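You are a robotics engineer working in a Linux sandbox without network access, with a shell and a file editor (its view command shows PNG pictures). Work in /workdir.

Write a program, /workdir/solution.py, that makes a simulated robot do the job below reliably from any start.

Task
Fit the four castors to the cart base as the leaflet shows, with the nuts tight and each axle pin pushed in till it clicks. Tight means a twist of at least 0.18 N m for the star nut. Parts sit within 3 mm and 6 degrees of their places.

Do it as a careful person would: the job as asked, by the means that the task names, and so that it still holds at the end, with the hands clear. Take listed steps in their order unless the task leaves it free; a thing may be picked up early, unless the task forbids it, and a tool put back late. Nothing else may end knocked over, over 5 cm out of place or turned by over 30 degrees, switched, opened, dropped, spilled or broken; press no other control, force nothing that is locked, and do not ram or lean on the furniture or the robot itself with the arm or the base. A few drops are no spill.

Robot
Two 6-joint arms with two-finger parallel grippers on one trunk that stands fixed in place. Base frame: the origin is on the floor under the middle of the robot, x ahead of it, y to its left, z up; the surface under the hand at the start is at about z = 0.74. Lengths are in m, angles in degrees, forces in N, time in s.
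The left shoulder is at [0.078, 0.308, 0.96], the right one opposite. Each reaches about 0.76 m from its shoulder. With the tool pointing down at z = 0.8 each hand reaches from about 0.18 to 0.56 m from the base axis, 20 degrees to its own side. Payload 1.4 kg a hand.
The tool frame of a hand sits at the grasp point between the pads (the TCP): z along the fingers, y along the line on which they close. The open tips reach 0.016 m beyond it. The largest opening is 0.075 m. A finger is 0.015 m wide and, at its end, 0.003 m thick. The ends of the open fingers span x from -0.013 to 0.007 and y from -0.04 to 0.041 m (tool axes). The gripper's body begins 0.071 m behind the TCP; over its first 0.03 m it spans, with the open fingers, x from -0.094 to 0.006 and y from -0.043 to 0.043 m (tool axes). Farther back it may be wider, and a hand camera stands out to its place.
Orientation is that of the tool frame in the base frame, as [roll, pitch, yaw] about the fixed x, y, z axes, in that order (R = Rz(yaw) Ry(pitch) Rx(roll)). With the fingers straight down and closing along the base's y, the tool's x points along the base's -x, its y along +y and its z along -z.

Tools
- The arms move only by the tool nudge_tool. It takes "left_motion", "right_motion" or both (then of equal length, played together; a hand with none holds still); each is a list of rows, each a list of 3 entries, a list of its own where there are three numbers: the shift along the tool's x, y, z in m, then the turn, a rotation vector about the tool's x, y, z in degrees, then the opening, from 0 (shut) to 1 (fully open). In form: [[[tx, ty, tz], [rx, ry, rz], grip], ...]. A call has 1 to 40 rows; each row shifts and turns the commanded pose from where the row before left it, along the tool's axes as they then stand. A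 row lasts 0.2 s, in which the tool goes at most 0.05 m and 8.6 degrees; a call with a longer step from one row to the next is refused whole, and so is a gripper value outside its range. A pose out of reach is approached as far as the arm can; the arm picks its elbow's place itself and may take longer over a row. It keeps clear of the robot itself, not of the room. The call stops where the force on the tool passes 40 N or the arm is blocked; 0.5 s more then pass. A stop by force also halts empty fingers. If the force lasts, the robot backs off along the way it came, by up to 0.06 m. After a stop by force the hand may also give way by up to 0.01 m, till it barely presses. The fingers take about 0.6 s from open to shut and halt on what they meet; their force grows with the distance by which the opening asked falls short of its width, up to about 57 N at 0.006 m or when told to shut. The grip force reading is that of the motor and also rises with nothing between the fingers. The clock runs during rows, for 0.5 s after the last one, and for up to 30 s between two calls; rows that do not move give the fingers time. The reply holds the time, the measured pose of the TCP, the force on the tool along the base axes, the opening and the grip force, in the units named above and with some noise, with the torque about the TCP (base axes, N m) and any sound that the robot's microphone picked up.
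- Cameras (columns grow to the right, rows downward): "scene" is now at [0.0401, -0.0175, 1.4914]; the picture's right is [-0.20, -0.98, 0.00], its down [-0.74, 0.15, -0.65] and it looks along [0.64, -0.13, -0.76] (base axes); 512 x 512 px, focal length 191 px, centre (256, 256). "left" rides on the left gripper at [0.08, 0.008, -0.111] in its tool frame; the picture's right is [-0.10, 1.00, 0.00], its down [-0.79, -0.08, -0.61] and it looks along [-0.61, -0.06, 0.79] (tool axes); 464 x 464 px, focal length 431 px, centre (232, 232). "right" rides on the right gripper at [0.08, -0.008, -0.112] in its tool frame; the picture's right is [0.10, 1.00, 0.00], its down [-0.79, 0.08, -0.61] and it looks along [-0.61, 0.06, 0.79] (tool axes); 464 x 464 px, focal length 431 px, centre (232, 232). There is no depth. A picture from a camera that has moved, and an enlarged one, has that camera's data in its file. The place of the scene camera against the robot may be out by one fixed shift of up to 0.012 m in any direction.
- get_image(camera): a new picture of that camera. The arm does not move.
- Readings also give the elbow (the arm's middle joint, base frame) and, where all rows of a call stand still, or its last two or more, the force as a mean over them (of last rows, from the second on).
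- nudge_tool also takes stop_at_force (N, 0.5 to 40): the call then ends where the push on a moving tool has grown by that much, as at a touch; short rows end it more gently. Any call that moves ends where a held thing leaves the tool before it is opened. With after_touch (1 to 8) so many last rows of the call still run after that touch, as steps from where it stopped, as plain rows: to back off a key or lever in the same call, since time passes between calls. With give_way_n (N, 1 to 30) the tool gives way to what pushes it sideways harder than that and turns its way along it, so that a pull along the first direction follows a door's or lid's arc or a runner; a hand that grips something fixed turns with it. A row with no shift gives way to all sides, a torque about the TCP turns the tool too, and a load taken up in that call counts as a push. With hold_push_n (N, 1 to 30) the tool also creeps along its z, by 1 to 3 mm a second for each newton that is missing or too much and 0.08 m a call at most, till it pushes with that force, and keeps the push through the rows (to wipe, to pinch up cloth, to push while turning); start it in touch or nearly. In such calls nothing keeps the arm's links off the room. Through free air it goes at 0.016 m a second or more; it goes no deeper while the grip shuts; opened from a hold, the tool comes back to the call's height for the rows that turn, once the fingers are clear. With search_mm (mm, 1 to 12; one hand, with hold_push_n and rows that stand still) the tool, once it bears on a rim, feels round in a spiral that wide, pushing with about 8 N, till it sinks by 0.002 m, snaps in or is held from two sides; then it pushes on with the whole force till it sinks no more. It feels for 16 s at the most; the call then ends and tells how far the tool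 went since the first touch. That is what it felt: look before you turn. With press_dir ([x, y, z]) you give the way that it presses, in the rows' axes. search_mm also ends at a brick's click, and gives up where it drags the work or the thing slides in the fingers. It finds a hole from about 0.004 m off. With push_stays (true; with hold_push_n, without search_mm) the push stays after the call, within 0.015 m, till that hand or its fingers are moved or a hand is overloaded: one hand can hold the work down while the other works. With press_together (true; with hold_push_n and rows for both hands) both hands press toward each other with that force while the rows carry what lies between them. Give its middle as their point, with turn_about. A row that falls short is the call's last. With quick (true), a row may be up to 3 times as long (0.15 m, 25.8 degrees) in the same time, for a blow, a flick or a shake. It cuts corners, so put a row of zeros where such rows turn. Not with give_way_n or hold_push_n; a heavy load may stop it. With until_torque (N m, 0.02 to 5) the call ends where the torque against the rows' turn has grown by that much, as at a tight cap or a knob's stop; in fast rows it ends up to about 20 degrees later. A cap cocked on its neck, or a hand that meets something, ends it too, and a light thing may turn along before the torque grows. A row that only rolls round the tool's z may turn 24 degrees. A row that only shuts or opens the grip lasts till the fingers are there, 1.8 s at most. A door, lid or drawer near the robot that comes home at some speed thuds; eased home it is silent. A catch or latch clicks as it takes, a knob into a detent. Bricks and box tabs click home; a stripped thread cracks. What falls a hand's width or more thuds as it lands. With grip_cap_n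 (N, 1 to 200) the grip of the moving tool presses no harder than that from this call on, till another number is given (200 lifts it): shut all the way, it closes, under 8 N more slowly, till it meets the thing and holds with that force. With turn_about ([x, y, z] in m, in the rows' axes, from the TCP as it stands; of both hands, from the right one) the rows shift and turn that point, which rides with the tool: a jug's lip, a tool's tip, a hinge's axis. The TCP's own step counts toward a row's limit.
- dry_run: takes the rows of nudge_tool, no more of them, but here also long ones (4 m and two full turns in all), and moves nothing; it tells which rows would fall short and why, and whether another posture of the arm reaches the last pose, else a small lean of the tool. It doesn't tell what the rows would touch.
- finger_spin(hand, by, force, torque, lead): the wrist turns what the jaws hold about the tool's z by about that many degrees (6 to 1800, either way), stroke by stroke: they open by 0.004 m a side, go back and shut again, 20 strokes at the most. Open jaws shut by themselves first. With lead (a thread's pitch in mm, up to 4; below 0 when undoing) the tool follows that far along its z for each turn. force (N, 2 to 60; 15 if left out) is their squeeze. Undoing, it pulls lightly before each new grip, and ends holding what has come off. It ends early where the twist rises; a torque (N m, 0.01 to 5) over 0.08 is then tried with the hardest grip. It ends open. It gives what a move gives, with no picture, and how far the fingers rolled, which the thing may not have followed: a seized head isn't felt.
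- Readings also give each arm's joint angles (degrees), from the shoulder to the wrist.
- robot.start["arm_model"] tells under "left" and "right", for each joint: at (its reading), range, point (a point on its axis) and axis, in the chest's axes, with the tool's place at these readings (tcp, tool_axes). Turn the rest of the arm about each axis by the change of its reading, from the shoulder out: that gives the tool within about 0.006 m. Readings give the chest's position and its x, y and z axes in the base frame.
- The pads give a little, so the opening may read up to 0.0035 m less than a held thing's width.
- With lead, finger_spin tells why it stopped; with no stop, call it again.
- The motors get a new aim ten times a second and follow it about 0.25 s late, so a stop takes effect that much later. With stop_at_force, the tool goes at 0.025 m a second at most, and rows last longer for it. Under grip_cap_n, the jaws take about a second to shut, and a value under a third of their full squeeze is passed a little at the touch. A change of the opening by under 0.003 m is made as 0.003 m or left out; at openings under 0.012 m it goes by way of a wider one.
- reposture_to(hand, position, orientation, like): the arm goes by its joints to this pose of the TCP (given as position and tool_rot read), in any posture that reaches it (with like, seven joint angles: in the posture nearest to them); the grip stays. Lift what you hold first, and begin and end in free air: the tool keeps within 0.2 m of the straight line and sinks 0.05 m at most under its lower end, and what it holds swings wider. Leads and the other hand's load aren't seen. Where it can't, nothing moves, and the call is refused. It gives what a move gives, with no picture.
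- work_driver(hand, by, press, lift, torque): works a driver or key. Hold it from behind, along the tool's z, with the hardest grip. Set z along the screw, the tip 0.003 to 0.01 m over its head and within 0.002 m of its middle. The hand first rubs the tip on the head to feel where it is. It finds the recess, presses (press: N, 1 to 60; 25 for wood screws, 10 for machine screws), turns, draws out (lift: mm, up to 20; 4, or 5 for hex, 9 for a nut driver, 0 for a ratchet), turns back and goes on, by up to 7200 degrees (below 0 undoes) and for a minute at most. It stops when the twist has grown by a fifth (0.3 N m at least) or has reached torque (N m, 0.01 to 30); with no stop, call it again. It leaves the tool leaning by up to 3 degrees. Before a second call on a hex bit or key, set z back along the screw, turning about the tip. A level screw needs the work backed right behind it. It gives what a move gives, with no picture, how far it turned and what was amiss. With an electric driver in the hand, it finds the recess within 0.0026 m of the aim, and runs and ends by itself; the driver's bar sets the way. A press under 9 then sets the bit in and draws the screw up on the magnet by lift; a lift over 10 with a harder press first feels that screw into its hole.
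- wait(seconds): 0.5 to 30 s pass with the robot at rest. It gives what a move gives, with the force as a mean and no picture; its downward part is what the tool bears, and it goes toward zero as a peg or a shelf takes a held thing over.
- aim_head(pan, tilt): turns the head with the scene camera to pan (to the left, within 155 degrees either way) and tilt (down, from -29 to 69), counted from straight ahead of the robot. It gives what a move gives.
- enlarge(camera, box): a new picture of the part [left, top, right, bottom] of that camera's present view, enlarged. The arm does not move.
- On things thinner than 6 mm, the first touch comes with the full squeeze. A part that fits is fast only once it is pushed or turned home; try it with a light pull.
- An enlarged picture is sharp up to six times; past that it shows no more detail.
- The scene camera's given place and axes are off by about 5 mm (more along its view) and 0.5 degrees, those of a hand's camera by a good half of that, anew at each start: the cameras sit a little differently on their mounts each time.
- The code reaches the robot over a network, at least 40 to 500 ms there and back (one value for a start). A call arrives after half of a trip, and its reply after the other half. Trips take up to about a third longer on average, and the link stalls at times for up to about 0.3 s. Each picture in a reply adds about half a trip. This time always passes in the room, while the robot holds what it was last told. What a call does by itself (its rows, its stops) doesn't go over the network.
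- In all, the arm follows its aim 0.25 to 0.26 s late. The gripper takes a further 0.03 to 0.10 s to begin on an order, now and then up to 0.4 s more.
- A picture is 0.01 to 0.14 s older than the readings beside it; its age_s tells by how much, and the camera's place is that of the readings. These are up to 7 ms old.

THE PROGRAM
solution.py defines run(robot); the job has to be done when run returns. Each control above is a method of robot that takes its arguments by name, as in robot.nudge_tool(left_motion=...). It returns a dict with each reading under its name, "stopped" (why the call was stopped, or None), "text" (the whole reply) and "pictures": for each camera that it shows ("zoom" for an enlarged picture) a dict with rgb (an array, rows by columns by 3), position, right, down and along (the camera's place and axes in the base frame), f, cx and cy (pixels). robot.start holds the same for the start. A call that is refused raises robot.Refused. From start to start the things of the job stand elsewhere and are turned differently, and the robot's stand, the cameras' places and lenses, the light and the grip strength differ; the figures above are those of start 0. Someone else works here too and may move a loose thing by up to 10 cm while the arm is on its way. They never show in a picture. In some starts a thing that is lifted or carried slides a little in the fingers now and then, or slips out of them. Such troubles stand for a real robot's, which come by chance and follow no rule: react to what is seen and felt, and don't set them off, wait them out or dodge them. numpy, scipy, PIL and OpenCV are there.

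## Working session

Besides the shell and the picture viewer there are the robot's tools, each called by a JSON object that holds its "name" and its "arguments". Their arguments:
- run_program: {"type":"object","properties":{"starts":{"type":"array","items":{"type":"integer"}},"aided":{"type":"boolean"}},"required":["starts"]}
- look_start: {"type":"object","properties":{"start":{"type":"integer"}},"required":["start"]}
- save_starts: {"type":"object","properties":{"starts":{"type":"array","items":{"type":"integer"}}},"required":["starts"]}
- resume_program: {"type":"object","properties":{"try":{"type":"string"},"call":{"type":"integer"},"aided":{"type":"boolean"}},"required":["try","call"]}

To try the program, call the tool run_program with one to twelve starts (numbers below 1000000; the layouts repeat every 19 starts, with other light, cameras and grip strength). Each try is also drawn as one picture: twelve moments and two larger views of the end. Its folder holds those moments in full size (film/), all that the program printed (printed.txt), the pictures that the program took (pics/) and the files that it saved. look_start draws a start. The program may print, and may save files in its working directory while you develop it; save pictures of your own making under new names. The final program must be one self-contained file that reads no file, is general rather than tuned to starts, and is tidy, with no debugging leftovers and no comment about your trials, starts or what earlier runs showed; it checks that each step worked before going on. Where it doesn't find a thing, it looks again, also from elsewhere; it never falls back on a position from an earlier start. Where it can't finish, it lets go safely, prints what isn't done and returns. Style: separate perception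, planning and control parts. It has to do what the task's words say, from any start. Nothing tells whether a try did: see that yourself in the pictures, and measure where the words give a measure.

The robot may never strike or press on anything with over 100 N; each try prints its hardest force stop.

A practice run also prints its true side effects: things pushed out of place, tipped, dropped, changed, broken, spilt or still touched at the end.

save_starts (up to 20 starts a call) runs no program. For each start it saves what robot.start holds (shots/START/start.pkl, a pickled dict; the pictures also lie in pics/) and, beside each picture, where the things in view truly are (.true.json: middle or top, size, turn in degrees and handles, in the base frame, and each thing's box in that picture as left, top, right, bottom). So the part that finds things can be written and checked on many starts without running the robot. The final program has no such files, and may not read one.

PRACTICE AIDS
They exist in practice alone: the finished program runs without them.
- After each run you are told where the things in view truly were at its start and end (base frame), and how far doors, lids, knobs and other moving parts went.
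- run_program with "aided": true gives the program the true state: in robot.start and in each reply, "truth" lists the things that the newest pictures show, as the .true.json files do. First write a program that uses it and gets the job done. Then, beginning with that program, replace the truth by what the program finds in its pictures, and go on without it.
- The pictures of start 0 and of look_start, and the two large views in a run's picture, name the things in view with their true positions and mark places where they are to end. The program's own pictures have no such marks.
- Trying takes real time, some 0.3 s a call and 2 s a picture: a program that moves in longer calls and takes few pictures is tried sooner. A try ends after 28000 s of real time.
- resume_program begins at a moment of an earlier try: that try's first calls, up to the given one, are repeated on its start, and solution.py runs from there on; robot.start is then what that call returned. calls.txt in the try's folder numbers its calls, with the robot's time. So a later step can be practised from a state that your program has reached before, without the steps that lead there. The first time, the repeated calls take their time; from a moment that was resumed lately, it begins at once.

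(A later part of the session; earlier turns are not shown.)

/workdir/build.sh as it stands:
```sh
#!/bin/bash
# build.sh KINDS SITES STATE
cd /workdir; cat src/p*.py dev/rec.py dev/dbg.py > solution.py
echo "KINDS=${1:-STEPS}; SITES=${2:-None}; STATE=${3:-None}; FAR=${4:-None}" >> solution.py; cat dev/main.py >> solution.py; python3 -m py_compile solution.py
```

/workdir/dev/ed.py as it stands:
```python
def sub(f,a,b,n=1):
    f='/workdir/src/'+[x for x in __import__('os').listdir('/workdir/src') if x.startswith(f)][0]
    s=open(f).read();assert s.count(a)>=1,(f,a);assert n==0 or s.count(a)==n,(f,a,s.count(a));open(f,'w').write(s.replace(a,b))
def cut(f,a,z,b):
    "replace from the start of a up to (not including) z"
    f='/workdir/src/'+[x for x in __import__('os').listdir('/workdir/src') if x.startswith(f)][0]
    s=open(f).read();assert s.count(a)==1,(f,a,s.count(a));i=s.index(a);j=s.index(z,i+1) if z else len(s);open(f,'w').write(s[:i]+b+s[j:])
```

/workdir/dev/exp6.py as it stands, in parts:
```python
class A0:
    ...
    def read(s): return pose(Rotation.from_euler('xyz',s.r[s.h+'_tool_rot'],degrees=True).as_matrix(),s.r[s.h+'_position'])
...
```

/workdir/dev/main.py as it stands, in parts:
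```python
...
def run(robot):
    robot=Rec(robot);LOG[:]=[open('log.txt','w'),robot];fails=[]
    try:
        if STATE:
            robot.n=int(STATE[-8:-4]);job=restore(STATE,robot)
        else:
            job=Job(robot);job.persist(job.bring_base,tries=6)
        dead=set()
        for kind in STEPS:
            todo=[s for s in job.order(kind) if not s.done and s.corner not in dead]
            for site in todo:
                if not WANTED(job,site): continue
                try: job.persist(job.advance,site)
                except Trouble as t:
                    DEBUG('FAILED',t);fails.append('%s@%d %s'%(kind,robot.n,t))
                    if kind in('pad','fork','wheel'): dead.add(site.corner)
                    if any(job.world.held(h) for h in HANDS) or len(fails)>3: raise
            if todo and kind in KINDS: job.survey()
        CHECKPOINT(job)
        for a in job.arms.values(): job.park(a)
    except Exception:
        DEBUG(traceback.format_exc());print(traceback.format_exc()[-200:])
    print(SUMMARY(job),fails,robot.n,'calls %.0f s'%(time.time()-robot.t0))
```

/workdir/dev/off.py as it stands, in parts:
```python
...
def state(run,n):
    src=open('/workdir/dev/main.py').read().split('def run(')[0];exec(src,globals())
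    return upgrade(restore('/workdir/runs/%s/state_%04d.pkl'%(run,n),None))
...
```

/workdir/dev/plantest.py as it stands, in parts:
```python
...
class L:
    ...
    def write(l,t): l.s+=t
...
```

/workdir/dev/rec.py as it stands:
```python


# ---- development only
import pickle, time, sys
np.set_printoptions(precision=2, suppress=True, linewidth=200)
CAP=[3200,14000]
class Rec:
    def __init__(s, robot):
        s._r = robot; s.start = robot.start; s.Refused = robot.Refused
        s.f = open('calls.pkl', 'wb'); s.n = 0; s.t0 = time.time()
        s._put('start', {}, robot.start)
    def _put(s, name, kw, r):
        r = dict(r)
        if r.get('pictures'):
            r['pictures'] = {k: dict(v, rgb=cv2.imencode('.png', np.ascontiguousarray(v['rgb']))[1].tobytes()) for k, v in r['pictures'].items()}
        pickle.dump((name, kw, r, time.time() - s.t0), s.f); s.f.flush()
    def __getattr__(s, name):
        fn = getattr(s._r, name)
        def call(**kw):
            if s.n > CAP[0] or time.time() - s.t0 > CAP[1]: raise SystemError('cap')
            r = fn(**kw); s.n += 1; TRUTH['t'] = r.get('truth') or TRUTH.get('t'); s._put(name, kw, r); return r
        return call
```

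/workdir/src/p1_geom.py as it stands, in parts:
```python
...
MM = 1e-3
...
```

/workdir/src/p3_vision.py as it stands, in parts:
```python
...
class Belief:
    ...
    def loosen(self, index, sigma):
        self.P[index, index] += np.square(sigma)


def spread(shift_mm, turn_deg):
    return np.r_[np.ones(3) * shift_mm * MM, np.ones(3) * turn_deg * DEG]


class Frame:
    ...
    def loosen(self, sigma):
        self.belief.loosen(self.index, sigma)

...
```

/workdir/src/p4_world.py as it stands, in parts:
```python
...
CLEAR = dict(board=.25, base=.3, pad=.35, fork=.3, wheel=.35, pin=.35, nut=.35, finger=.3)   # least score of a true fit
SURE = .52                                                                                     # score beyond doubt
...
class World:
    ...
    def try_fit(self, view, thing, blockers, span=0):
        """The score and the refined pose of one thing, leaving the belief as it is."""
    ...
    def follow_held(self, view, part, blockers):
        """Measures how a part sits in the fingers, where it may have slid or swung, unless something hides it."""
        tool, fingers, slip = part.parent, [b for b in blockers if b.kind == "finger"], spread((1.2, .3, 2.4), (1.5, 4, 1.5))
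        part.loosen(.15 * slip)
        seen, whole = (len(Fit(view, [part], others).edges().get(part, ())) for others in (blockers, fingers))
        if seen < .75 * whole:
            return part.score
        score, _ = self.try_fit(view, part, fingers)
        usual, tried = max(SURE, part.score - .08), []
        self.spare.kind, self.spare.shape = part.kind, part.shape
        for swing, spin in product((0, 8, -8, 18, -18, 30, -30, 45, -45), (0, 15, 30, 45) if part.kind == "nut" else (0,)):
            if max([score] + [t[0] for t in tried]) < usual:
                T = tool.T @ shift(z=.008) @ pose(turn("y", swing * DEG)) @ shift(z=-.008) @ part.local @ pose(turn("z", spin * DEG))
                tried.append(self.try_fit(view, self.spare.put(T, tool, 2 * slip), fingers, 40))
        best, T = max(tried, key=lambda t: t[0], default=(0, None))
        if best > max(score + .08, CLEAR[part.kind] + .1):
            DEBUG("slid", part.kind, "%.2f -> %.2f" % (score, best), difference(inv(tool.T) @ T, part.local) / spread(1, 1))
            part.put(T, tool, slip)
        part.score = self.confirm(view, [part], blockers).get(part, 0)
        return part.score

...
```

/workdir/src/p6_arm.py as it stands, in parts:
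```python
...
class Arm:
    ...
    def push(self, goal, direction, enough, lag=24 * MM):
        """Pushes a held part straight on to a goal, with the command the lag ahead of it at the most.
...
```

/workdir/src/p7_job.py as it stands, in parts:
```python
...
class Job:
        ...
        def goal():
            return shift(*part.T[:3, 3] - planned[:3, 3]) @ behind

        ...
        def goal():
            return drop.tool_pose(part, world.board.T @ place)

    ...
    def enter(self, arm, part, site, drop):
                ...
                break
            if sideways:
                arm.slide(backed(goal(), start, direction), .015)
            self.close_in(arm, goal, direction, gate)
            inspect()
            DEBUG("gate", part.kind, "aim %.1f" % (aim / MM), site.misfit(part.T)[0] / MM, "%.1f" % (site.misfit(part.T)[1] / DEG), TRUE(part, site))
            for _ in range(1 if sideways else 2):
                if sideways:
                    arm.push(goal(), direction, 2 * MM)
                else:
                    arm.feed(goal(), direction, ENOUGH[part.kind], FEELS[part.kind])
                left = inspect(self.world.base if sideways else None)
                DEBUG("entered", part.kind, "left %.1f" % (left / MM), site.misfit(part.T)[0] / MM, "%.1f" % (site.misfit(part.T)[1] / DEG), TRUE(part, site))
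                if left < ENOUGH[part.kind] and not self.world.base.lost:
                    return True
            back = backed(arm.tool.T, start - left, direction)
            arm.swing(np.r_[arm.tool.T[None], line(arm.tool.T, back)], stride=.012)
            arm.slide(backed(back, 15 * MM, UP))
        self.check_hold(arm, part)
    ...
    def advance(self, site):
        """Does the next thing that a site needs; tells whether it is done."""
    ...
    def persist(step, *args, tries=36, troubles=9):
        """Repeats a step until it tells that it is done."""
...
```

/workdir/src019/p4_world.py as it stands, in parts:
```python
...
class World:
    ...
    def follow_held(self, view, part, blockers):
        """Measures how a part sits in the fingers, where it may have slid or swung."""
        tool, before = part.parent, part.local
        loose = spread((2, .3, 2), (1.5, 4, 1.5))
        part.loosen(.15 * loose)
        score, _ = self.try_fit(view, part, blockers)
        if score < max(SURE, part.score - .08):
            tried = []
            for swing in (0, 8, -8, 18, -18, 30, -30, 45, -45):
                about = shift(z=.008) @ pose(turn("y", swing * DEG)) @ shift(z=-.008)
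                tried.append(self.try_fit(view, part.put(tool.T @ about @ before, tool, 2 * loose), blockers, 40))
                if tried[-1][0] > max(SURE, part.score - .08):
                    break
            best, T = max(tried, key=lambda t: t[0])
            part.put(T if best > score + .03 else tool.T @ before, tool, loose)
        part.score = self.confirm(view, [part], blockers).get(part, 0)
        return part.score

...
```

```bash
cd /workdir && cat > /tmp/e.py <<'E'
exec(open('/workdir/dev/ed.py').read())
sub('p4','''        score, _ = self.try_fit(view, part, fingers)
        usual, tried = max(SURE, part.score - .08), []
''','''        score, _ = self.try_fit(view, part, blockers)
        usual, tried = max(SURE, part.score - .08) if seen == whole else CLEAR[part.kind] - .1, []
''')
sub('p7','''                    arm.push(goal(), direction, 2 * MM)
''','''                    arm.push(goal(), direction, 2 * MM)
                    self.world.base.loosen(spread((4, 1, 0), (0, 0, 1.5)))
''')
E
python3 /tmp/e.py; python3 - <<'E'
s=open('/workdir/dev/main.py').read()
s=s.replace("""                try: job.persist(job.advance,site)
""","""                n0=robot.n
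                def step(site):
                    if robot.n>n0+420: raise SystemError('site cap')
                    return job.advance(site)
                try: job.persist(step,site)
""")
open('/workdir/dev/main.py','w').write(s)
E
sed -i 's/CAP=\[3200,14000\]/CAP=[2700,7500]/' dev/rec.py; ./build.sh; cat dev/ov.py | head -30
```

```text
"""ov.py RUNPREFIX [upto-kind]: calls per site and troubles"""
import re,glob,sys
stop=sys.argv[2] if len(sys.argv)>2 else None
for f in sorted(glob.glob('/workdir/runs/%s*/log.txt'%sys.argv[1])):
    out=[];last=None;n=0
    for l in open(f):
        m=re.match(r'\[(\d+)\] (.*)',l)
        if not m: continue
        n,t=int(m[1]),m[2]
        if t.startswith('====='):
            k=t.split()[1]
            if last: out.append('%d'%(n-last))
            if k==stop: last=None;break
            out.append('|'+k[0]+k[-1] if not out or k!=kk else '');last=n;kk=k
        elif t.startswith('TROUBLE'): out.append('<%d %s>'%(n,re.sub(r'\b(the|is|it|was|a) ','',t[8:])[:34]))
        elif t.startswith('FAILED'): out.append('FAILED')
        elif t.startswith('HEARD stopped') and ('force' in t[:90] or 'blocked' in t[:90]): out.append('<%d %s>'%(n,re.search(r'\d+ N|blocked',t)[0]))
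        elif t.startswith('HEARD') and re.search(r'thud|crack|left the|slip',t): out.append('<%d %s>'%(n,re.search(r'thud|crack|left the|slip',t)[0]))
        elif t.startswith(('grab','unload')): out.append('(%d %s)'%(n,t.split()[0]))
        elif t.startswith('survey') and not t.endswith('[]'): out.append('(%d lost %s)'%(n,t.split('lost')[1].strip()))
    if last: out.append('%d'%(n-last))
    print(f.split('/')[-2][9:]+':',' '.join(o for o in out if o)[:int(sys.argv[3]) if len(sys.argv)>3 else 900])
```

{"name": "run_program", "arguments": {"starts": [100,101,102,103,104,105,106,107,108,109], "aided": true}}

```text
start 100: the program ran to its end; ended at 2791 s after 2238 calls; force stops 0; side effects: none; picture: runs/021_start100/film.png
truly, at the start (base frame, m): cart base middle [0.545, -0.03, 0.773], turned -90.0 degrees; bumper pad middle [0.368, 0.331, 0.753], turned -9.0 degrees; castor fork middle [0.392, 0.21, 0.771], turned -90.0 degrees; castor wheel middle [0.392, -0.251, 0.776], turned -90.0 degrees; bumper pad middle [0.474, 0.348, 0.753], turned -90.0 degrees; castor fork middle [0.474, 0.21, 0.771], turned -90.0 degrees; castor wheel middle [0.474, -0.251, 0.776], turned -90.0 degrees; bumper pad middle [0.556, 0.348, 0.753], turned -90.0 degrees; castor fork middle [0.556, 0.21, 0.771], turned -90.0 degrees; castor wheel middle [0.556, -0.251, 0.776], turned -90.0 degrees; castor fork middle [0.638, 0.21, 0.771], turned -90.0 degrees; castor wheel middle [0.638, -0.251, 0.776], turned -90.0 degrees; star nut middle [0.429, -0.451, 0.757], turned -33.0 degrees; axle pin middle [0.397, -0.335, 0.763], turned -90.0 degrees; star nut middle [0.431, -0.51, 0.748], turned -137.0 degrees; star nut middle [0.519, -0.375, 0.757],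 turned 13.0 degrees
truly, at the end (base frame, m): cart base middle [0.42, -0.018, 0.773], turned -91.0 degrees; bumper pad middle [0.495, -0.116, 0.779], turned 89.0 degrees; castor fork middle [0.497, -0.122, 0.805], turned 89.0 degrees; castor wheel middle [0.496, -0.147, 0.817], turned -91.0 degrees; bumper pad middle [0.499, 0.078, 0.779], turned -91.0 degrees; castor fork middle [0.499, 0.083, 0.805], turned -91.0 degrees; castor wheel middle [0.5, 0.108, 0.817], turned -92.0 degrees; bumper pad middle [0.34, -0.114, 0.779], turned -91.0 degrees; castor fork middle [0.339, -0.118, 0.805], turned 89.0 degrees; castor wheel middle [0.339, -0.143, 0.817], turned -91.0 degrees; bumper pad middle [0.343, 0.08, 0.779], turned -91.0 degrees; castor fork middle [0.343, 0.086, 0.805], turned -91.0 degrees; castor wheel middle [0.344, 0.111, 0.817], turned -91.0 degrees; star nut middle [0.497, -0.086, 0.795], turned 144.0 degrees; star nut middle [0.499, 0.048, 0.795], turned -104.0 degrees; axle pin middle [0.475, 0.109, 0.817], turned -92.0 degrees
pad:++++ fork:++++ nut:++++ wheel:++++ pin:+-+- ['pin@1602 no hand reaches the fork', 'pin@2233 no hand reaches the fork'] 2238 calls 5054 s

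start 101: the program ran to its end; ended at 2520 s after 1818 calls; force stops 0; side effects: none; picture: runs/021_start101/film.png
truly, at the start (base frame, m): cart base middle [0.545, -0.08, 0.773], turned -90.0 degrees; bumper pad middle [0.392, 0.298, 0.753], turned -90.0 degrees; castor fork middle [0.392, 0.16, 0.771], turned -90.0 degrees; castor wheel middle [0.392, -0.301, 0.776], turned -90.0 degrees; bumper pad middle [0.474, 0.298, 0.753], turned -90.0 degrees; castor fork middle [0.474, 0.16, 0.771], turned -90.0 degrees; castor wheel middle [0.474, -0.301, 0.776], turned -90.0 degrees; bumper pad middle [0.556, 0.298, 0.753], turned -90.0 degrees; castor fork middle [0.556, 0.16, 0.771], turned -90.0 degrees; castor wheel middle [0.556, -0.301, 0.776], turned -90.0 degrees; bumper pad middle [0.67, 0.305, 0.753], turned 94.0 degrees; castor fork middle [0.638, 0.16, 0.771], turned -90.0 degrees; castor wheel middle [0.638, -0.301, 0.776], turned -90.0 degrees; star nut middle [0.384, -0.428, 0.757], turned 66.0 degrees; axle pin middle [0.397, -0.385, 0.763], turned -90.0 degrees; star nut middle [0.455, -0.42, 0.757], turned 12.0 degrees
truly, at the end (base frame, m): cart base middle [0.429, -0.089, 0.773], turned -90.0 degrees; bumper pad middle [0.506, -0.185, 0.779], turned 90.0 degrees; castor fork middle [0.507, -0.191, 0.805], turned 90.0 degrees; castor wheel middle [0.507, -0.216, 0.817], turned -90.0 degrees; bumper pad middle [0.506, 0.009, 0.779], turned -90.0 degrees; castor fork middle [0.486, 0.006, 0.805], turned -52.0 degrees; castor wheel middle [0.529, 0.355, 0.776], turned -96.0 degrees; bumper pad middle [0.351, -0.185, 0.779], turned -90.0 degrees; castor fork middle [0.351, -0.19, 0.805], turned 90.0 degrees;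 castor wheel middle [0.35, 0.038, 0.817], turned 105.0 degrees; bumper pad middle [0.35, 0.007, 0.779], turned 90.0 degrees; castor fork middle [0.35, 0.013, 0.805], turned -89.0 degrees; castor wheel middle [0.351, -0.215, 0.817], turned -90.0 degrees; star nut middle [0.507, -0.155, 0.795], turned -109.0 degrees; star nut middle [0.351, -0.156, 0.795], turned -18.0 degrees; star nut middle [0.506, -0.021, 0.795], turned 134.0 degrees
pad:++++ fork:++++ nut:++++ wheel:+-++ pin:+-+- ['wheel@1389 the wheel does not sit in its place', 'pin@1813 no hand reaches the fork'] 1818 calls 4209 s

start 102: the program ran to its end; ended at 3291 s after 2178 calls; force stops 2, the hardest at 43 N; side effects: none; picture: runs/021_start102/film.png
truly, at the start (base frame, m): cart base middle [0.55, 0.024, 0.773], turned -91.0 degrees; bumper pad middle [0.401, 0.404, 0.753], turned -91.0 degrees; castor fork middle [0.4, 0.266, 0.771], turned -91.0 degrees; castor wheel middle [0.394, -0.195, 0.776], turned -91.0 degrees; bumper pad middle [0.483, 0.403, 0.753], turned -91.0 degrees; castor fork middle [0.482, 0.265, 0.771], turned -91.0 degrees; castor wheel middle [0.476, -0.196, 0.776], turned -91.0 degrees; bumper pad middle [0.565, 0.402, 0.753], turned -91.0 degrees; castor fork middle [0.564, 0.264, 0.771], turned -91.0 degrees; castor wheel middle [0.558, -0.197, 0.776], turned -91.0 degrees; bumper pad middle [0.647, 0.401, 0.753], turned -91.0 degrees; castor fork middle [0.646, 0.263, 0.771], turned -91.0 degrees; castor wheel middle [0.64, -0.198, 0.776], turned -91.0 degrees; star nut middle [0.388, -0.459, 0.748], turned 170.0 degrees; axle pin middle [0.398, -0.279, 0.763], turned -91.0 degrees; star nut middle [0.338, -0.434, 0.748], turned -98.0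 degrees
truly, at the end (base frame, m): cart base middle [0.441, 0.006, 0.773], turned -91.0 degrees; bumper pad middle [0.518, -0.093, 0.779], turned -91.0 degrees; castor fork middle [0.364, 0.108, 0.805], turned -90.0 degrees; castor wheel middle [0.517, -0.122, 0.817], turned 89.0 degrees; bumper pad middle [0.52, 0.102, 0.779], turned 91.0 degrees; castor fork middle [0.518, -0.097, 0.805], turned 89.0 degrees; castor wheel middle [0.521, 0.132, 0.817], turned -90.0 degrees; bumper pad middle [0.361, -0.091, 0.779], turned 89.0 degrees; castor fork middle [0.52, 0.107, 0.805], turned -90.0 degrees; castor wheel middle [0.36, -0.12, 0.817], turned -91.0 degrees; bumper pad middle [0.364, 0.103, 0.779], turned 89.0 degrees; castor fork middle [0.361, -0.095, 0.805], turned 89.0 degrees; castor wheel middle [0.365, 0.133, 0.817], turned -90.0 degrees; star nut middle [0.52, 0.072, 0.795], turned -151.0 degrees; star nut middle [0.518, -0.062, 0.795], turned 150.0 degrees; star nut middle [0.362, -0.06, 0.795], turned 63.0 degrees
pad:++++ fork:++++ nut:++++ wheel:++++ pin:++++ [] 2178 calls 5717 s

start 103: the program ran to its end; ended at 2718 s after 1535 calls; force stops 0; side effects: none; picture: runs/021_start103/film.png
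truly, at the start (base frame, m): cart base middle [0.546, -0.028, 0.773], turned -90.0 degrees; bumper pad middle [0.356, 0.369, 0.753], turned 61.0 degrees; castor fork middle [0.395, 0.214, 0.771], turned -90.0 degrees; castor wheel middle [0.392, -0.247, 0.776], turned -90.0 degrees; bumper pad middle [0.478, 0.351, 0.753], turned -90.0 degrees; castor fork middle [0.477, 0.213, 0.771], turned -90.0 degrees; castor wheel middle [0.474, -0.248, 0.776], turned -90.0 degrees; bumper pad middle [0.56, 0.35, 0.753], turned -90.0 degrees; castor fork middle [0.559, 0.212, 0.771], turned -90.0 degrees; castor wheel middle [0.556, -0.248, 0.776], turned -90.0 degrees; castor fork middle [0.641, 0.212, 0.771], turned -90.0 degrees; castor wheel middle [0.638, -0.249, 0.776], turned -90.0 degrees; star nut middle [0.449, -0.509, 0.748], turned 47.0 degrees; axle pin middle [0.396, -0.332, 0.763], turned -90.0 degrees; star nut middle [0.421, -0.429, 0.757], turned 52.0 degrees; star nut middle [0.523, -0.406, 0.757], turned 109.0 degrees
truly, at the end (base frame, m): cart base middle [0.429, -0.01, 0.773], turned -89.0 degrees; bumper pad middle [0.509, -0.107, 0.779], turned 91.0 degrees; castor fork middle [0.51, -0.112, 0.805], turned 91.0 degrees; castor wheel middle [0.509, -0.137, 0.817], turned -89.0 degrees; bumper pad middle [0.505, 0.087, 0.779], turned 91.0 degrees; castor fork middle [0.478, 0.036, 0.805], turned 38.0 degrees; castor wheel middle [0.477, 0.243, 0.759], turned -49.0 degrees; bumper pad middle [0.352, -0.109, 0.779], turned 91.0 degrees; castor fork middle [0.353, -0.113, 0.805], turned 91.0 degrees; castor wheel middle [0.46, 0.128, 0.79], turned -87.0 degrees; bumper pad middle [0.349, 0.084, 0.779], turned 91.0 degrees; castor fork middle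 [0.349, 0.09, 0.805], turned -89.0 degrees; castor wheel middle [0.495, 0.103, 0.804], turned -78.0 degrees; star nut middle [0.506, 0.058, 0.795], turned 96.0 degrees; star nut middle [0.508, -0.076, 0.795], turned 83.0 degrees; axle pin middle [0.478, -0.333, 0.763], turned -89.0 degrees
pad:++++ fork:++++ nut:++++ wheel:+--- pin:+--- ['wheel@1311 the wheel is no longer where it was', 'wheel@1385 the fingers did not get hold of the wheel', 'wheel@1445 the wheel is no longer where it was'] 1535 calls 4063 s

start 104: the program ran to its end; ended at 170 s after 117 calls; force stops 0; side effects: none; picture: runs/021_start104/film.png
truly, at the start (base frame, m): cart base middle [0.545, -0.03, 0.773], turned -90.0 degrees; bumper pad middle [0.364, 0.333, 0.753], turned -159.0 degrees; castor fork middle [0.392, 0.21, 0.771], turned -90.0 degrees; castor wheel middle [0.392, -0.251, 0.776], turned -90.0 degrees; bumper pad middle [0.474, 0.348, 0.753], turned -90.0 degrees; castor fork middle [0.474, 0.21, 0.771], turned -90.0 degrees; castor wheel middle [0.474, -0.251, 0.776], turned -90.0 degrees; bumper pad middle [0.556, 0.348, 0.753], turned -90.0 degrees; castor fork middle [0.556, 0.21, 0.771], turned -90.0 degrees; castor wheel middle [0.556, -0.251, 0.776], turned -90.0 degrees; castor fork middle [0.638, 0.21, 0.771], turned -90.0 degrees; castor wheel middle [0.638, -0.251, 0.776], turned -90.0 degrees; star nut middle [0.416, -0.395, 0.757], turned -14.0 degrees; axle pin middle [0.397, -0.335, 0.763], turned -90.0 degrees; star nut middle [0.4, -0.479, 0.749], turned 156.0 degrees; star nut middle [0.35, -0.479, 0.749], turned -57.0 degrees
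truly, at the end (base frame, m): cart base middle [0.425, -0.012, 0.773], turned -91.0 degrees; bumper pad middle [0.364, 0.333, 0.753], turned -159.0 degrees; castor fork middle [0.392, 0.21, 0.771], turned -90.0 degrees; castor wheel middle [0.392, -0.25, 0.776], turned -90.0 degrees; bumper pad middle [0.474, 0.348, 0.753], turned -90.0 degrees; castor fork middle [0.474, 0.21, 0.771], turned -90.0 degrees; castor wheel middle [0.474, -0.25, 0.776], turned -90.0 degrees; bumper pad middle [0.556, 0.348, 0.753], turned -90.0 degrees; castor fork middle [0.556, 0.21, 0.771], turned -90.0 degrees; castor wheel middle [0.556, -0.25, 0.776], turned -90.0 degrees; bumper pad middle [0.679, 0.34, 0.753], turned -62.0 degrees; castor fork middle [0.638, 0.21, 0.771], turned -90.0 degrees; castor wheel middle [0.638, -0.25, 0.776], turned -90.0 degrees; star nut middle [0.416, -0.395, 0.757], turned -14.0 degrees; axle pin middle [0.396, -0.336, 0.763], turned -88.0 degrees; star nut middle [0.4, -0.479, 0.749], turned 156.0 degrees
bring_base,tries=6)
                   ~~~~~~~~~~~^^^^^^^^^^^^^^^^^^^^^^^^
  File "solution.py", line 2165, in persist
    raise Trouble(reason)
<run_path>.Trouble: the base is no longer where it was

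pad:---- fork:---- nut:---- wheel:---- pin:---- [] 117 calls 297 s

start 105: the program ran to its end; ended at 1107 s after 790 calls; force stops 0; side effects: cb nut1 is still touched; picture: runs/021_start105/film.png
truly, at the start (base frame, m): cart base middle [0.545, 0.07, 0.773], turned -90.0 degrees; bumper pad middle [0.392, 0.448, 0.753], turned -90.0 degrees; castor fork middle [0.392, 0.31, 0.771], turned -90.0 degrees; castor wheel middle [0.392, -0.151, 0.776], turned -90.0 degrees; bumper pad middle [0.474, 0.448, 0.753], turned -90.0 degrees; castor fork middle [0.474, 0.31, 0.771], turned -90.0 degrees; castor wheel middle [0.474, -0.151, 0.776], turned -90.0 degrees; bumper pad middle [0.556, 0.448, 0.753], turned -90.0 degrees; castor fork middle [0.556, 0.31, 0.771], turned -90.0 degrees; castor wheel middle [0.556, -0.151, 0.776], turned -90.0 degrees; castor fork middle [0.638, 0.31, 0.771], turned -90.0 degrees; castor wheel middle [0.638, -0.151, 0.776], turned -90.0 degrees; star nut middle [0.476, -0.381, 0.749], turned -150.0 degrees; axle pin middle [0.397, -0.235, 0.763], turned -90.0 degrees; star nut middle [0.521, -0.288, 0.757], turned -46.0 degrees; axle pin middle [0.479, -0.235, 0.763], turned -90.0 degrees
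truly, at the end (base frame, m): cart base middle [0.424, 0.039, 0.773], turned -91.0 degrees; bumper pad middle [0.501, -0.058, 0.779], turned 89.0 degrees; castor fork middle [0.348, 0.142, 0.805], turned -91.0 degrees; castor wheel middle [0.392, -0.15, 0.776], turned -90.0 degrees; bumper pad middle [0.503, 0.135, 0.779], turned 89.0 degrees; castor fork middle [0.502, -0.063, 0.805], turned 89.0 degrees; castor wheel middle [0.474, -0.15, 0.776], turned -90.0 degrees; bumper pad middle [0.346, -0.057, 0.779], turned -91.0 degrees; castor fork middle [0.495, 0.139, 0.807], turned -82.0 degrees; castor wheel middle [0.556, -0.15, 0.776], turned -90.0 degrees; bumper pad middle [0.347, 0.138, 0.779], turned -91.0 degrees; castor fork middle [0.345, -0.062, 0.805], turned 89.0 degrees; castor wheel middle [0.638, -0.15, 0.776], turned -90.0 degrees; axle pin middle [0.397, -0.236, 0.763], turned -88.0 degrees; star nut middle [0.502, 0.099, 0.847], turned -16.0 degrees; axle pin middle [0.479, -0.236, 0.763], turned -88.0 degrees
89, in run
    try: job.persist(step,site)
         ~~~~~~~~~~~^^^^^^^^^^^
  File "solution.py", line 2165, in persist
    raise Trouble(reason)
<run_path>.Trouble: the base is no longer where it was

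pad:++++ fork:++++ nut:+--- wheel:---- pin:---- ['nut@790 the base is no longer where it was'] 790 calls 1766 s

start 106: the program ran to its end; ended at 3028 s after 1759 calls; force stops 0; side effects: cb wheel1 is still touched; picture: runs/021_start106/film.png
truly, at the start (base frame, m): cart base middle [0.545, -0.03, 0.773], turned -90.0 degrees; bumper pad middle [0.392, 0.348, 0.753], turned -90.0 degrees; castor fork middle [0.392, 0.21, 0.771], turned -90.0 degrees; castor wheel middle [0.392, -0.251, 0.776], turned -90.0 degrees; bumper pad middle [0.474, 0.348, 0.753], turned -90.0 degrees; castor fork middle [0.474, 0.21, 0.771], turned -90.0 degrees; castor wheel middle [0.474, -0.251, 0.776], turned -90.0 degrees; bumper pad middle [0.556, 0.348, 0.753], turned -90.0 degrees; castor fork middle [0.556, 0.21, 0.771], turned -90.0 degrees; castor wheel middle [0.556, -0.251, 0.776], turned -90.0 degrees; bumper pad middle [0.681, 0.315, 0.753], turned -179.0 degrees; castor fork middle [0.638, 0.21, 0.771], turned -90.0 degrees; castor wheel middle [0.638, -0.251, 0.776], turned -90.0 degrees; star nut middle [0.512, -0.469, 0.757], turned -43.0 degrees; axle pin middle [0.397, -0.335, 0.763], turned -90.0 degrees; star nut middle [0.412, -0.485, 0.748], turned -170.0 degrees
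truly, at the end (base frame, m): cart base middle [0.423, -0.017, 0.773], turned -90.0 degrees; bumper pad middle [0.502, -0.114, 0.779], turned 90.0 degrees; castor fork middle [0.502, -0.119, 0.805], turned 90.0 degrees; castor wheel middle [0.501, -0.144, 0.816], turned -90.0 degrees; bumper pad middle [0.501, 0.081, 0.779], turned -90.0 degrees; castor fork middle [0.501, 0.086, 0.805], turned -90.0 degrees; castor wheel middle [0.512, 0.331, 0.795], turned 10.0 degrees; bumper pad middle [0.345, -0.113, 0.779], turned -90.0 degrees; castor fork middle [0.345, -0.118, 0.805], turned 90.0 degrees; castor wheel middle [0.501, 0.111, 0.817], turned -90.0 degrees; bumper pad middle [0.345, 0.081, 0.779], turned 90.0 degrees; castor fork middle [0.345, 0.086, 0.805], turned -90.0 degrees; castor wheel middle [0.345, -0.143, 0.817], turned -90.0 degrees; star nut middle [0.502, 0.05, 0.795], turned -6.0 degrees; axle pin middle [0.397, -0.335, 0.763], turned -88.0 degrees; star nut middle [0.501, -0.084, 0.795], turned -142.0 degrees
.py", line 2289, in run
    try: job.persist(step,site)
         ~~~~~~~~~~~^^^^^^^^^^^
  File "solution.py", line 2165, in persist
    raise Trouble(reason)
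<run_path>.Trouble: it took too many goes

pad:++++ fork:++++ nut:++++ wheel:+++- pin:---- ['wheel@1759 it took too many goes'] 1759 calls 4433 s

start 107: the program ran to its end; ended at 2200 s after 1808 calls; force stops 0; side effects: none; picture: runs/021_start107/film.png
truly, at the start (base frame, m): cart base middle [0.542, -0.05, 0.773], turned 95.0 degrees; bumper pad middle [0.359, 0.359, 0.753], turned 57.0 degrees; castor fork middle [0.392, 0.21, 0.771], turned -90.0 degrees; castor wheel middle [0.392, -0.251, 0.776], turned -90.0 degrees; bumper pad middle [0.474, 0.348, 0.753], turned -90.0 degrees; castor fork middle [0.474, 0.21, 0.771], turned -90.0 degrees; castor wheel middle [0.474, -0.251, 0.776], turned -90.0 degrees; bumper pad middle [0.556, 0.348, 0.753], turned -90.0 degrees; castor fork middle [0.556, 0.21, 0.771], turned -90.0 degrees; castor wheel middle [0.556, -0.251, 0.776], turned -90.0 degrees; bumper pad middle [0.638, 0.348, 0.753], turned -90.0 degrees; castor fork middle [0.638, 0.21, 0.771], turned -90.0 degrees; castor wheel middle [0.638, -0.251, 0.776], turned -90.0 degrees; star nut middle [0.421, -0.429, 0.757], turned 166.0 degrees; axle pin middle [0.397, -0.335, 0.763], turned -90.0 degrees; star nut middle [0.328, -0.46, 0.751], turned -59.0 degrees
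truly, at the end (base frame, m): cart base middle [0.42, -0.033, 0.773], turned 90.0 degrees; bumper pad middle [0.496, -0.131, 0.779], turned 90.0 degrees; castor fork middle [0.498, -0.135, 0.805], turned 89.0 degrees; castor wheel middle [0.498, -0.16, 0.817], turned -91.0 degrees; bumper pad middle [0.498, 0.064, 0.779], turned 90.0 degrees; castor fork middle [0.497, 0.069, 0.805], turned -91.0 degrees; castor wheel middle [0.499, 0.094, 0.817], turned -91.0 degrees; bumper pad middle [0.34, -0.129, 0.779], turned 89.0 degrees; castor fork middle [0.34, -0.134, 0.805], turned 90.0 degrees; castor wheel middle [0.341, -0.159, 0.817], turned -90.0 degrees; bumper pad middle [0.342, 0.065, 0.779], turned 90.0 degrees; castor fork middle [0.342, 0.07, 0.805], turned -90.0 degrees; castor wheel middle [0.342, 0.095, 0.817], turned -90.0 degrees; star nut middle [0.498, 0.033, 0.795], turned -159.0 degrees; axle pin middle [0.423, -0.029, 0.782], turned 118.0 degrees; star nut middle [0.497, -0.101, 0.795], turned 37.0 degrees
tep(*args):
       ~~~~^^^^^^^
  File "solution.py", line 2287, in step
    if robot.n>n0+420: raise SystemError('site cap')
                       ^^^^^^^^^^^^^^^^^^^^^^^^^^^^^
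SystemError: site cap

pad:++++ fork:++++ nut:++++ wheel:++++ pin:---- [] 1808 calls 3959 s

start 108: the program ran to its end; ended at 2277 s after 1398 calls; force stops 0; side effects: none; picture: runs/021_start108/film.png
truly, at the start (base frame, m): cart base middle [0.545, -0.03, 0.773], turned -90.0 degrees; bumper pad middle [0.396, 0.358, 0.753], turned -100.0 degrees; castor fork middle [0.392, 0.21, 0.771], turned -90.0 degrees; castor wheel middle [0.392, -0.251, 0.776], turned -90.0 degrees; bumper pad middle [0.474, 0.348, 0.753], turned -90.0 degrees; castor fork middle [0.474, 0.21, 0.771], turned -90.0 degrees; castor wheel middle [0.474, -0.251, 0.776], turned -90.0 degrees; bumper pad middle [0.556, 0.348, 0.753], turned -90.0 degrees; castor fork middle [0.556, 0.21, 0.771], turned -90.0 degrees; castor wheel middle [0.556, -0.251, 0.776], turned -90.0 degrees; bumper pad middle [0.673, 0.37, 0.753], turned -44.0 degrees; castor fork middle [0.638, 0.21, 0.771], turned -90.0 degrees; castor wheel middle [0.638, -0.251, 0.776], turned -90.0 degrees; star nut middle [0.404, -0.456, 0.757], turned 11.0 degrees; axle pin middle [0.397, -0.335, 0.763], turned -90.0 degrees; star nut middle [0.331, -0.458, 0.752], turned -43.0 degrees
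truly, at the end (base frame, m): cart base middle [0.415, -0.029, 0.773], turned -91.0 degrees; bumper pad middle [0.491, -0.128, 0.779], turned -91.0 degrees; castor fork middle [0.492, -0.133, 0.805], turned 89.0 degrees; castor wheel middle [0.392, -0.25, 0.776], turned -90.0 degrees; bumper pad middle [0.494, 0.067, 0.779], turned 89.0 degrees; castor fork middle [0.494, 0.072, 0.805], turned -91.0 degrees; castor wheel middle [0.474, -0.25, 0.776], turned -90.0 degrees; bumper pad middle [0.335, -0.125, 0.779], turned 89.0 degrees; castor fork middle [0.336, -0.13, 0.805], turned 89.0 degrees; castor wheel middle [0.556, -0.25, 0.776], turned -90.0 degrees; bumper pad middle [0.338, 0.069, 0.779], turned 89.0 degrees; castor fork middle [0.338, 0.074, 0.805], turned -91.0 degrees; castor wheel middle [0.638, -0.25, 0.776], turned -90.0 degrees; star nut middle [0.494, 0.037, 0.795], turned 46.0 degrees; axle pin middle [0.397, -0.336, 0.763], turned -88.0 degrees; star nut middle [0.492, -0.097, 0.795], turned 119.0 degrees
tep(*args):
       ~~~~^^^^^^^
  File "solution.py", line 2287, in step
    if robot.n>n0+420: raise SystemError('site cap')
                       ^^^^^^^^^^^^^^^^^^^^^^^^^^^^^
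SystemError: site cap

pad:++++ fork:++++ nut:+++- wheel:---- pin:---- [] 1398 calls 3657 s

start 109: the program ran to its end; ended at 2474 s after 1799 calls; force stops 0; side effects: none; picture: runs/021_start109/film.png
truly, at the start (base frame, m): cart base middle [0.545, -0.03, 0.773], turned -90.0 degrees; bumper pad middle [0.392, 0.348, 0.753], turned -90.0 degrees; castor fork middle [0.392, 0.21, 0.771], turned -90.0 degrees; castor wheel middle [0.392, -0.251, 0.776], turned -90.0 degrees; bumper pad middle [0.474, 0.348, 0.753], turned -90.0 degrees; castor fork middle [0.474, 0.21, 0.771], turned -90.0 degrees; castor wheel middle [0.474, -0.251, 0.776], turned -90.0 degrees; bumper pad middle [0.556, 0.348, 0.753], turned -90.0 degrees; castor fork middle [0.556, 0.21, 0.771], turned -90.0 degrees; castor wheel middle [0.556, -0.251, 0.776], turned -90.0 degrees; bumper pad middle [0.655, 0.318, 0.753], turned 21.0 degrees; castor fork middle [0.638, 0.21, 0.771], turned -90.0 degrees; castor wheel middle [0.638, -0.251, 0.776], turned -90.0 degrees; star nut middle [0.411, -0.504, 0.748], turned -16.0 degrees; star nut middle [0.537, -0.483, 0.751], turned -66.0 degrees; axle pin middle [0.479, -0.335, 0.763], turned -90.0 degrees
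truly, at the end (base frame, m): cart base middle [0.428, -0.011, 0.773], turned -89.0 degrees; bumper pad middle [0.508, -0.107, 0.779], turned -89.0 degrees; castor fork middle [0.508, -0.112, 0.805], turned 92.0 degrees; castor wheel middle [0.509, -0.137, 0.817], turned -88.0 degrees; bumper pad middle [0.505, 0.087, 0.779], turned 91.0 degrees; castor fork middle [0.504, 0.093, 0.805], turned -89.0 degrees; castor wheel middle [0.504, 0.118, 0.817], turned -89.0 degrees; bumper pad middle [0.352, -0.11, 0.779], turned 91.0 degrees; castor fork middle [0.352, -0.114, 0.805], turned 91.0 degrees; castor wheel middle [0.352, -0.139, 0.817], turned -89.0 degrees; bumper pad middle [0.349, 0.085, 0.779], turned -89.0 degrees; castor fork middle [0.348, 0.09, 0.805], turned -89.0 degrees; castor wheel middle [0.348, 0.115, 0.817], turned -89.0 degrees; star nut middle [0.507, -0.077, 0.795], turned 26.0 degrees; star nut middle [0.537, -0.483, 0.751], turned -66.0 degrees; star nut middle [0.505, 0.057, 0.795], turned 1.0 degrees
pad:++++ fork:++++ nut:+++- wheel:++++ pin:++++ ['nut@1160 no nut can be got at'] 1799 calls 4071 s
```

```bash
cd /workdir; cp -r src src021; python3 dev/ov.py 021 none 1100
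```

```text
100: |pd 74 40 46 94 |fk 65 38 56 42 |nt 118 131 119 (872 grab) 139 |wl 45 45 45 49 |pn 199 <1602 no hand reaches fork> <1602 no hand reaches fork> <1602 no hand reaches fork> <1602 no hand reaches fork> <1602 no hand reaches fork> <1602 no hand reaches fork> <1602 no hand reaches fork> <1602 no hand reaches fork> <1602 no hand reaches fork> FAILED 210 252 <2233 no hand reaches fork> <2233 no hand reaches fork> <2233 no hand reaches fork> <2233 no hand reaches fork> <2233 no hand reaches fork> <2233 no hand reaches fork> <2233 no hand reaches fork> <2233 no hand reaches fork> <2233 no hand reaches fork> FAILED 384
101: |pd 69 42 52 69 |fk <315 fingers did not get hold of fork> 61 51 66 45 |nt 177 146 114 176 |wl 44 <1233 wheel does not sit in its place> <1254 fingers did not get hold of wheel> <1271 fingers did not get hold of wheel> <1288 fingers did not get hold of wheel> <1305 fingers did not get hold of wheel> <1321 fingers did not get hold of wheel> <1337 fingers did not get hold of wheel> <1340 wheel no longer where was> <1389 wheel does not sit in its place> FAILED 205 49 (1441 grab) 81 |pn 105 105 <1813 no hand reaches fork> <1813 no hand reaches fork> <1813 no hand reaches fork> <1813 no hand reaches fork> <1813 no hand reaches fork> <1813 no hand reaches fork> <1813 no hand reaches fork> <1813 no hand reaches fork> <1813 no hand reaches fork> FAILED 89
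102: |pd 69 97 103 70 |fk <423 42 N> <425 fingers did not get hold of fork> 108 50 136 (684 grab) <687 fork no longer where was> 87 |nt <770 43 N> <770 hand stopped as came near> 126 130 <1027 nut no longer where was> <1034 nut no longer where was> <1041 nut no longer where was> <1048 nut no longer where was> 148 121 |wl 96 70 47 115 |pn 166 128 205 59
103: |pd 69 40 47 95 |fk 72 40 51 42 |nt 113 124 139 173 |wl 44 <1143 wheel does not sit in its place> <1196 wheel does not sit in its place> <1269 wheel does not sit in its place> <1276 wheel no longer where was> <1283 wheel no longer where was> <1290 wheel no longer where was> <1297 wheel no longer where was> <1304 wheel no longer where was> <1311 wheel no longer where was> FAILED 215 <1318 wheel no longer where was> <1325 wheel no longer where was> <1332 wheel no longer where was> <1339 wheel no longer where was> <1346 wheel no longer where was> <1353 wheel no longer where was> <1360 wheel no longer where was> <1367 wheel no longer where was> <1385 fingers did not get hold of wheel> FAILED 74 <1389 wheel no longer where was> <1396 wheel no longer where was> <1403 wheel no longer where was> <1410 wheel no longer where was> <1417 wheel no longer where was> <1424 wheel no longer where was> <1431 wheel no longer where was> <1438 wheel no longer where was> <1445 wheel no longer where was> FAILED 65 |pn 85
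104: <12 base no longer where was> <20 base no longer where was> <28 base no longer where was> <36 base no longer where was> <68 left the> <73 base no longer where was>
105: |pd 46 41 40 (176 grab) (189 unload) (193 unload) 125 |fk <340 fingers did not get hold of fork> 120 41 (474 unload) <475 left the> <475 hand stopped on its way> <476 fork slipped out> 57 42 |nt 143 <718 base no longer where was> <727 base no longer where was> <736 base no longer where was> <745 base no longer where was> <754 base no longer where was> <763 base no longer where was> <772 base no longer where was> <781 base no longer where was> <790 base no longer where was> FAILED 88
106: |pd 68 43 48 51 |fk 65 39 49 (423 unload) 66 |nt <483 nut no longer where was> 156 118 129 149 |wl 43 237 43 (1354 grab) (1367 unload) (1381 grab) (1394 unload) (1404 grab) (1417 unload) (1426 grab) (1439 unload) (1448 grab) (1461 unload) (1471 grab) (1484 unload) (1493 grab) (1506 unload) (1515 grab) (1528 unload) (1538 grab) (1551 unload) (1560 grab) (1573 unload) (1583 grab) (1596 unload) (1605 grab) (1618 unload) (1629 grab) (1642 unload) (1652 grab) (1665 unload) (1676 grab) (1689 unload) (1699 grab) (1712 unload) (1722 grab) (1735 unload) (1747 grab) FAILED 408
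107: |pd 67 39 51 70 |fk 66 57 56 (466 unload) 73 |nt 185 131 114 121 |wl 43 56 45 51 |pn 536
108: |pd 67 87 49 94 |fk 64 41 123 <587 fingers did not get hold of fork> 56 |nt 110 119 115 <983 fingers did not get hold of nut> <985 nut no longer where was> <1001 fingers did not get hold of nut> <1003 nut no longer where was> <1010 nut no longer where was> <1017 nut no longer where was> <1024 nut no longer where was> <1042 fingers did not get hold of nut> (1045 grab) (1058 unload) (1077 grab) (1090 unload) (1100 grab) (1113 unload) (1127 grab) (1140 unload) (1155 grab) (1168 unload) (1181 grab) (1194 unload) (1208 grab) (1221 unload) (1235 grab) (1248 unload) (1262 grab) (1275 unload) (1289 grab) (1302 unload) (1316 grab) (1329 unload) (1343 grab) (1356 unload) (1370 grab) (1383 unload) 426
109: |pd 69 43 52 <221 fingers did not get hold of pad> 54 |fk 120 55 134 <589 fingers did not get hold of fork> <604 left the> <604 hand stopped on its way> <605 fork slipped out> 80 |nt 176 132 <975 fingers did not get hold of nut> <986 fingers did not get hold of nut> 144 (1108 grab) (1108 grab) (1108 grab) (1108 grab) (1108 grab) <1113 no nut can be got at> (1115 grab) (1115 grab) (1115 grab) (1115 grab) (1115 grab) <1120 no nut can be got at> <1122 nut no longer where was> (1129 grab) (1129 grab) (1129 grab) (1129 grab) (1129 grab) <1134 no nut can be got at> (1136 grab) (1136 grab) (1136 grab) (1136 grab) (1136 grab) <1141 no nut can be got at> (1143 grab) (1143 grab) (1143 grab) (1143 grab) (1143 grab) <1148 no nut can be got at> (1148 grab) (1148 grab) (1148 grab) (1148 grab) (1148 grab) <1152 no nut can be got at> (1152 grab) (1152 grab) (1152 grab) (1152 grab) (1152 grab) <1156 no nut can be got at> (1156 grab) (1156 grab) (1156 grab) (1156 grab) (1156 grab) <1160 no nut can be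 got at> FAILED 58 |wl 44 69 43 <1331 fingers did not get hold of wheel> 68 |pn 104 54 196 57
```

```bash
cd /workdir; wc -l src/*.py; ls runs | tail -15; cat dev/lg.sh; cat build.sh
```

```text
   143 src/p1_geom.py
   258 src/p2_shapes.py
   337 src/p3_vision.py
   406 src/p4_world.py
   417 src/p5_plan.py
   163 src/p6_arm.py
   453 src/p7_job.py
  2177 total
020_start18
020_start19
020_start22
020_start24
020_start6
021_start100
021_start101
021_start102
021_start103
021_start104
021_start105
021_start106
021_start107
021_start108
021_start109
#!/bin/bash
# lg.sh RUN FROM TO [all] : log lines, without glide/feed unless all
awk -v a=$2 -v b=$3 '{n=substr($1,2)+0} n>=a && n<=b' /workdir/runs/$1/log.txt | if [ -z "$4" ]; then grep -vE "glide|feed|stops so far"; else grep -v "stops so far"; fi | python3 -c "
import sys,re
for l in sys.stdin:
    l=l.rstrip()
    if ' look ' in l or ' survey ' in l:
        w=l.split();k=[x for x in w[2:] if '*' in x or x.startswith('base') or not ':' in x];o=[float(x.split(':')[1]) for x in w[2:] if ':' in x and x not in k]
        l=' '.join(w[:2]+k)+(' (%d others %.2f..%.2f)'%(len(o),min(o),max(o)) if o else '')
    l=re.sub(r' +',' ',l).replace('[ ','[').replace(' ]',']');l=re.sub(r'(\.\d\d)\d+',r'\1',l)
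    print(l[:${W:-150}])
"
#!/bin/bash
# build.sh KINDS SITES STATE
cd /workdir; cat src/p*.py dev/rec.py dev/dbg.py > solution.py
echo "KINDS=${1:-STEPS}; SITES=${2:-None}; STATE=${3:-None}; FAR=${4:-None}" >> solution.py; cat dev/main.py >> solution.py; python3 -m py_compile solution.py
```

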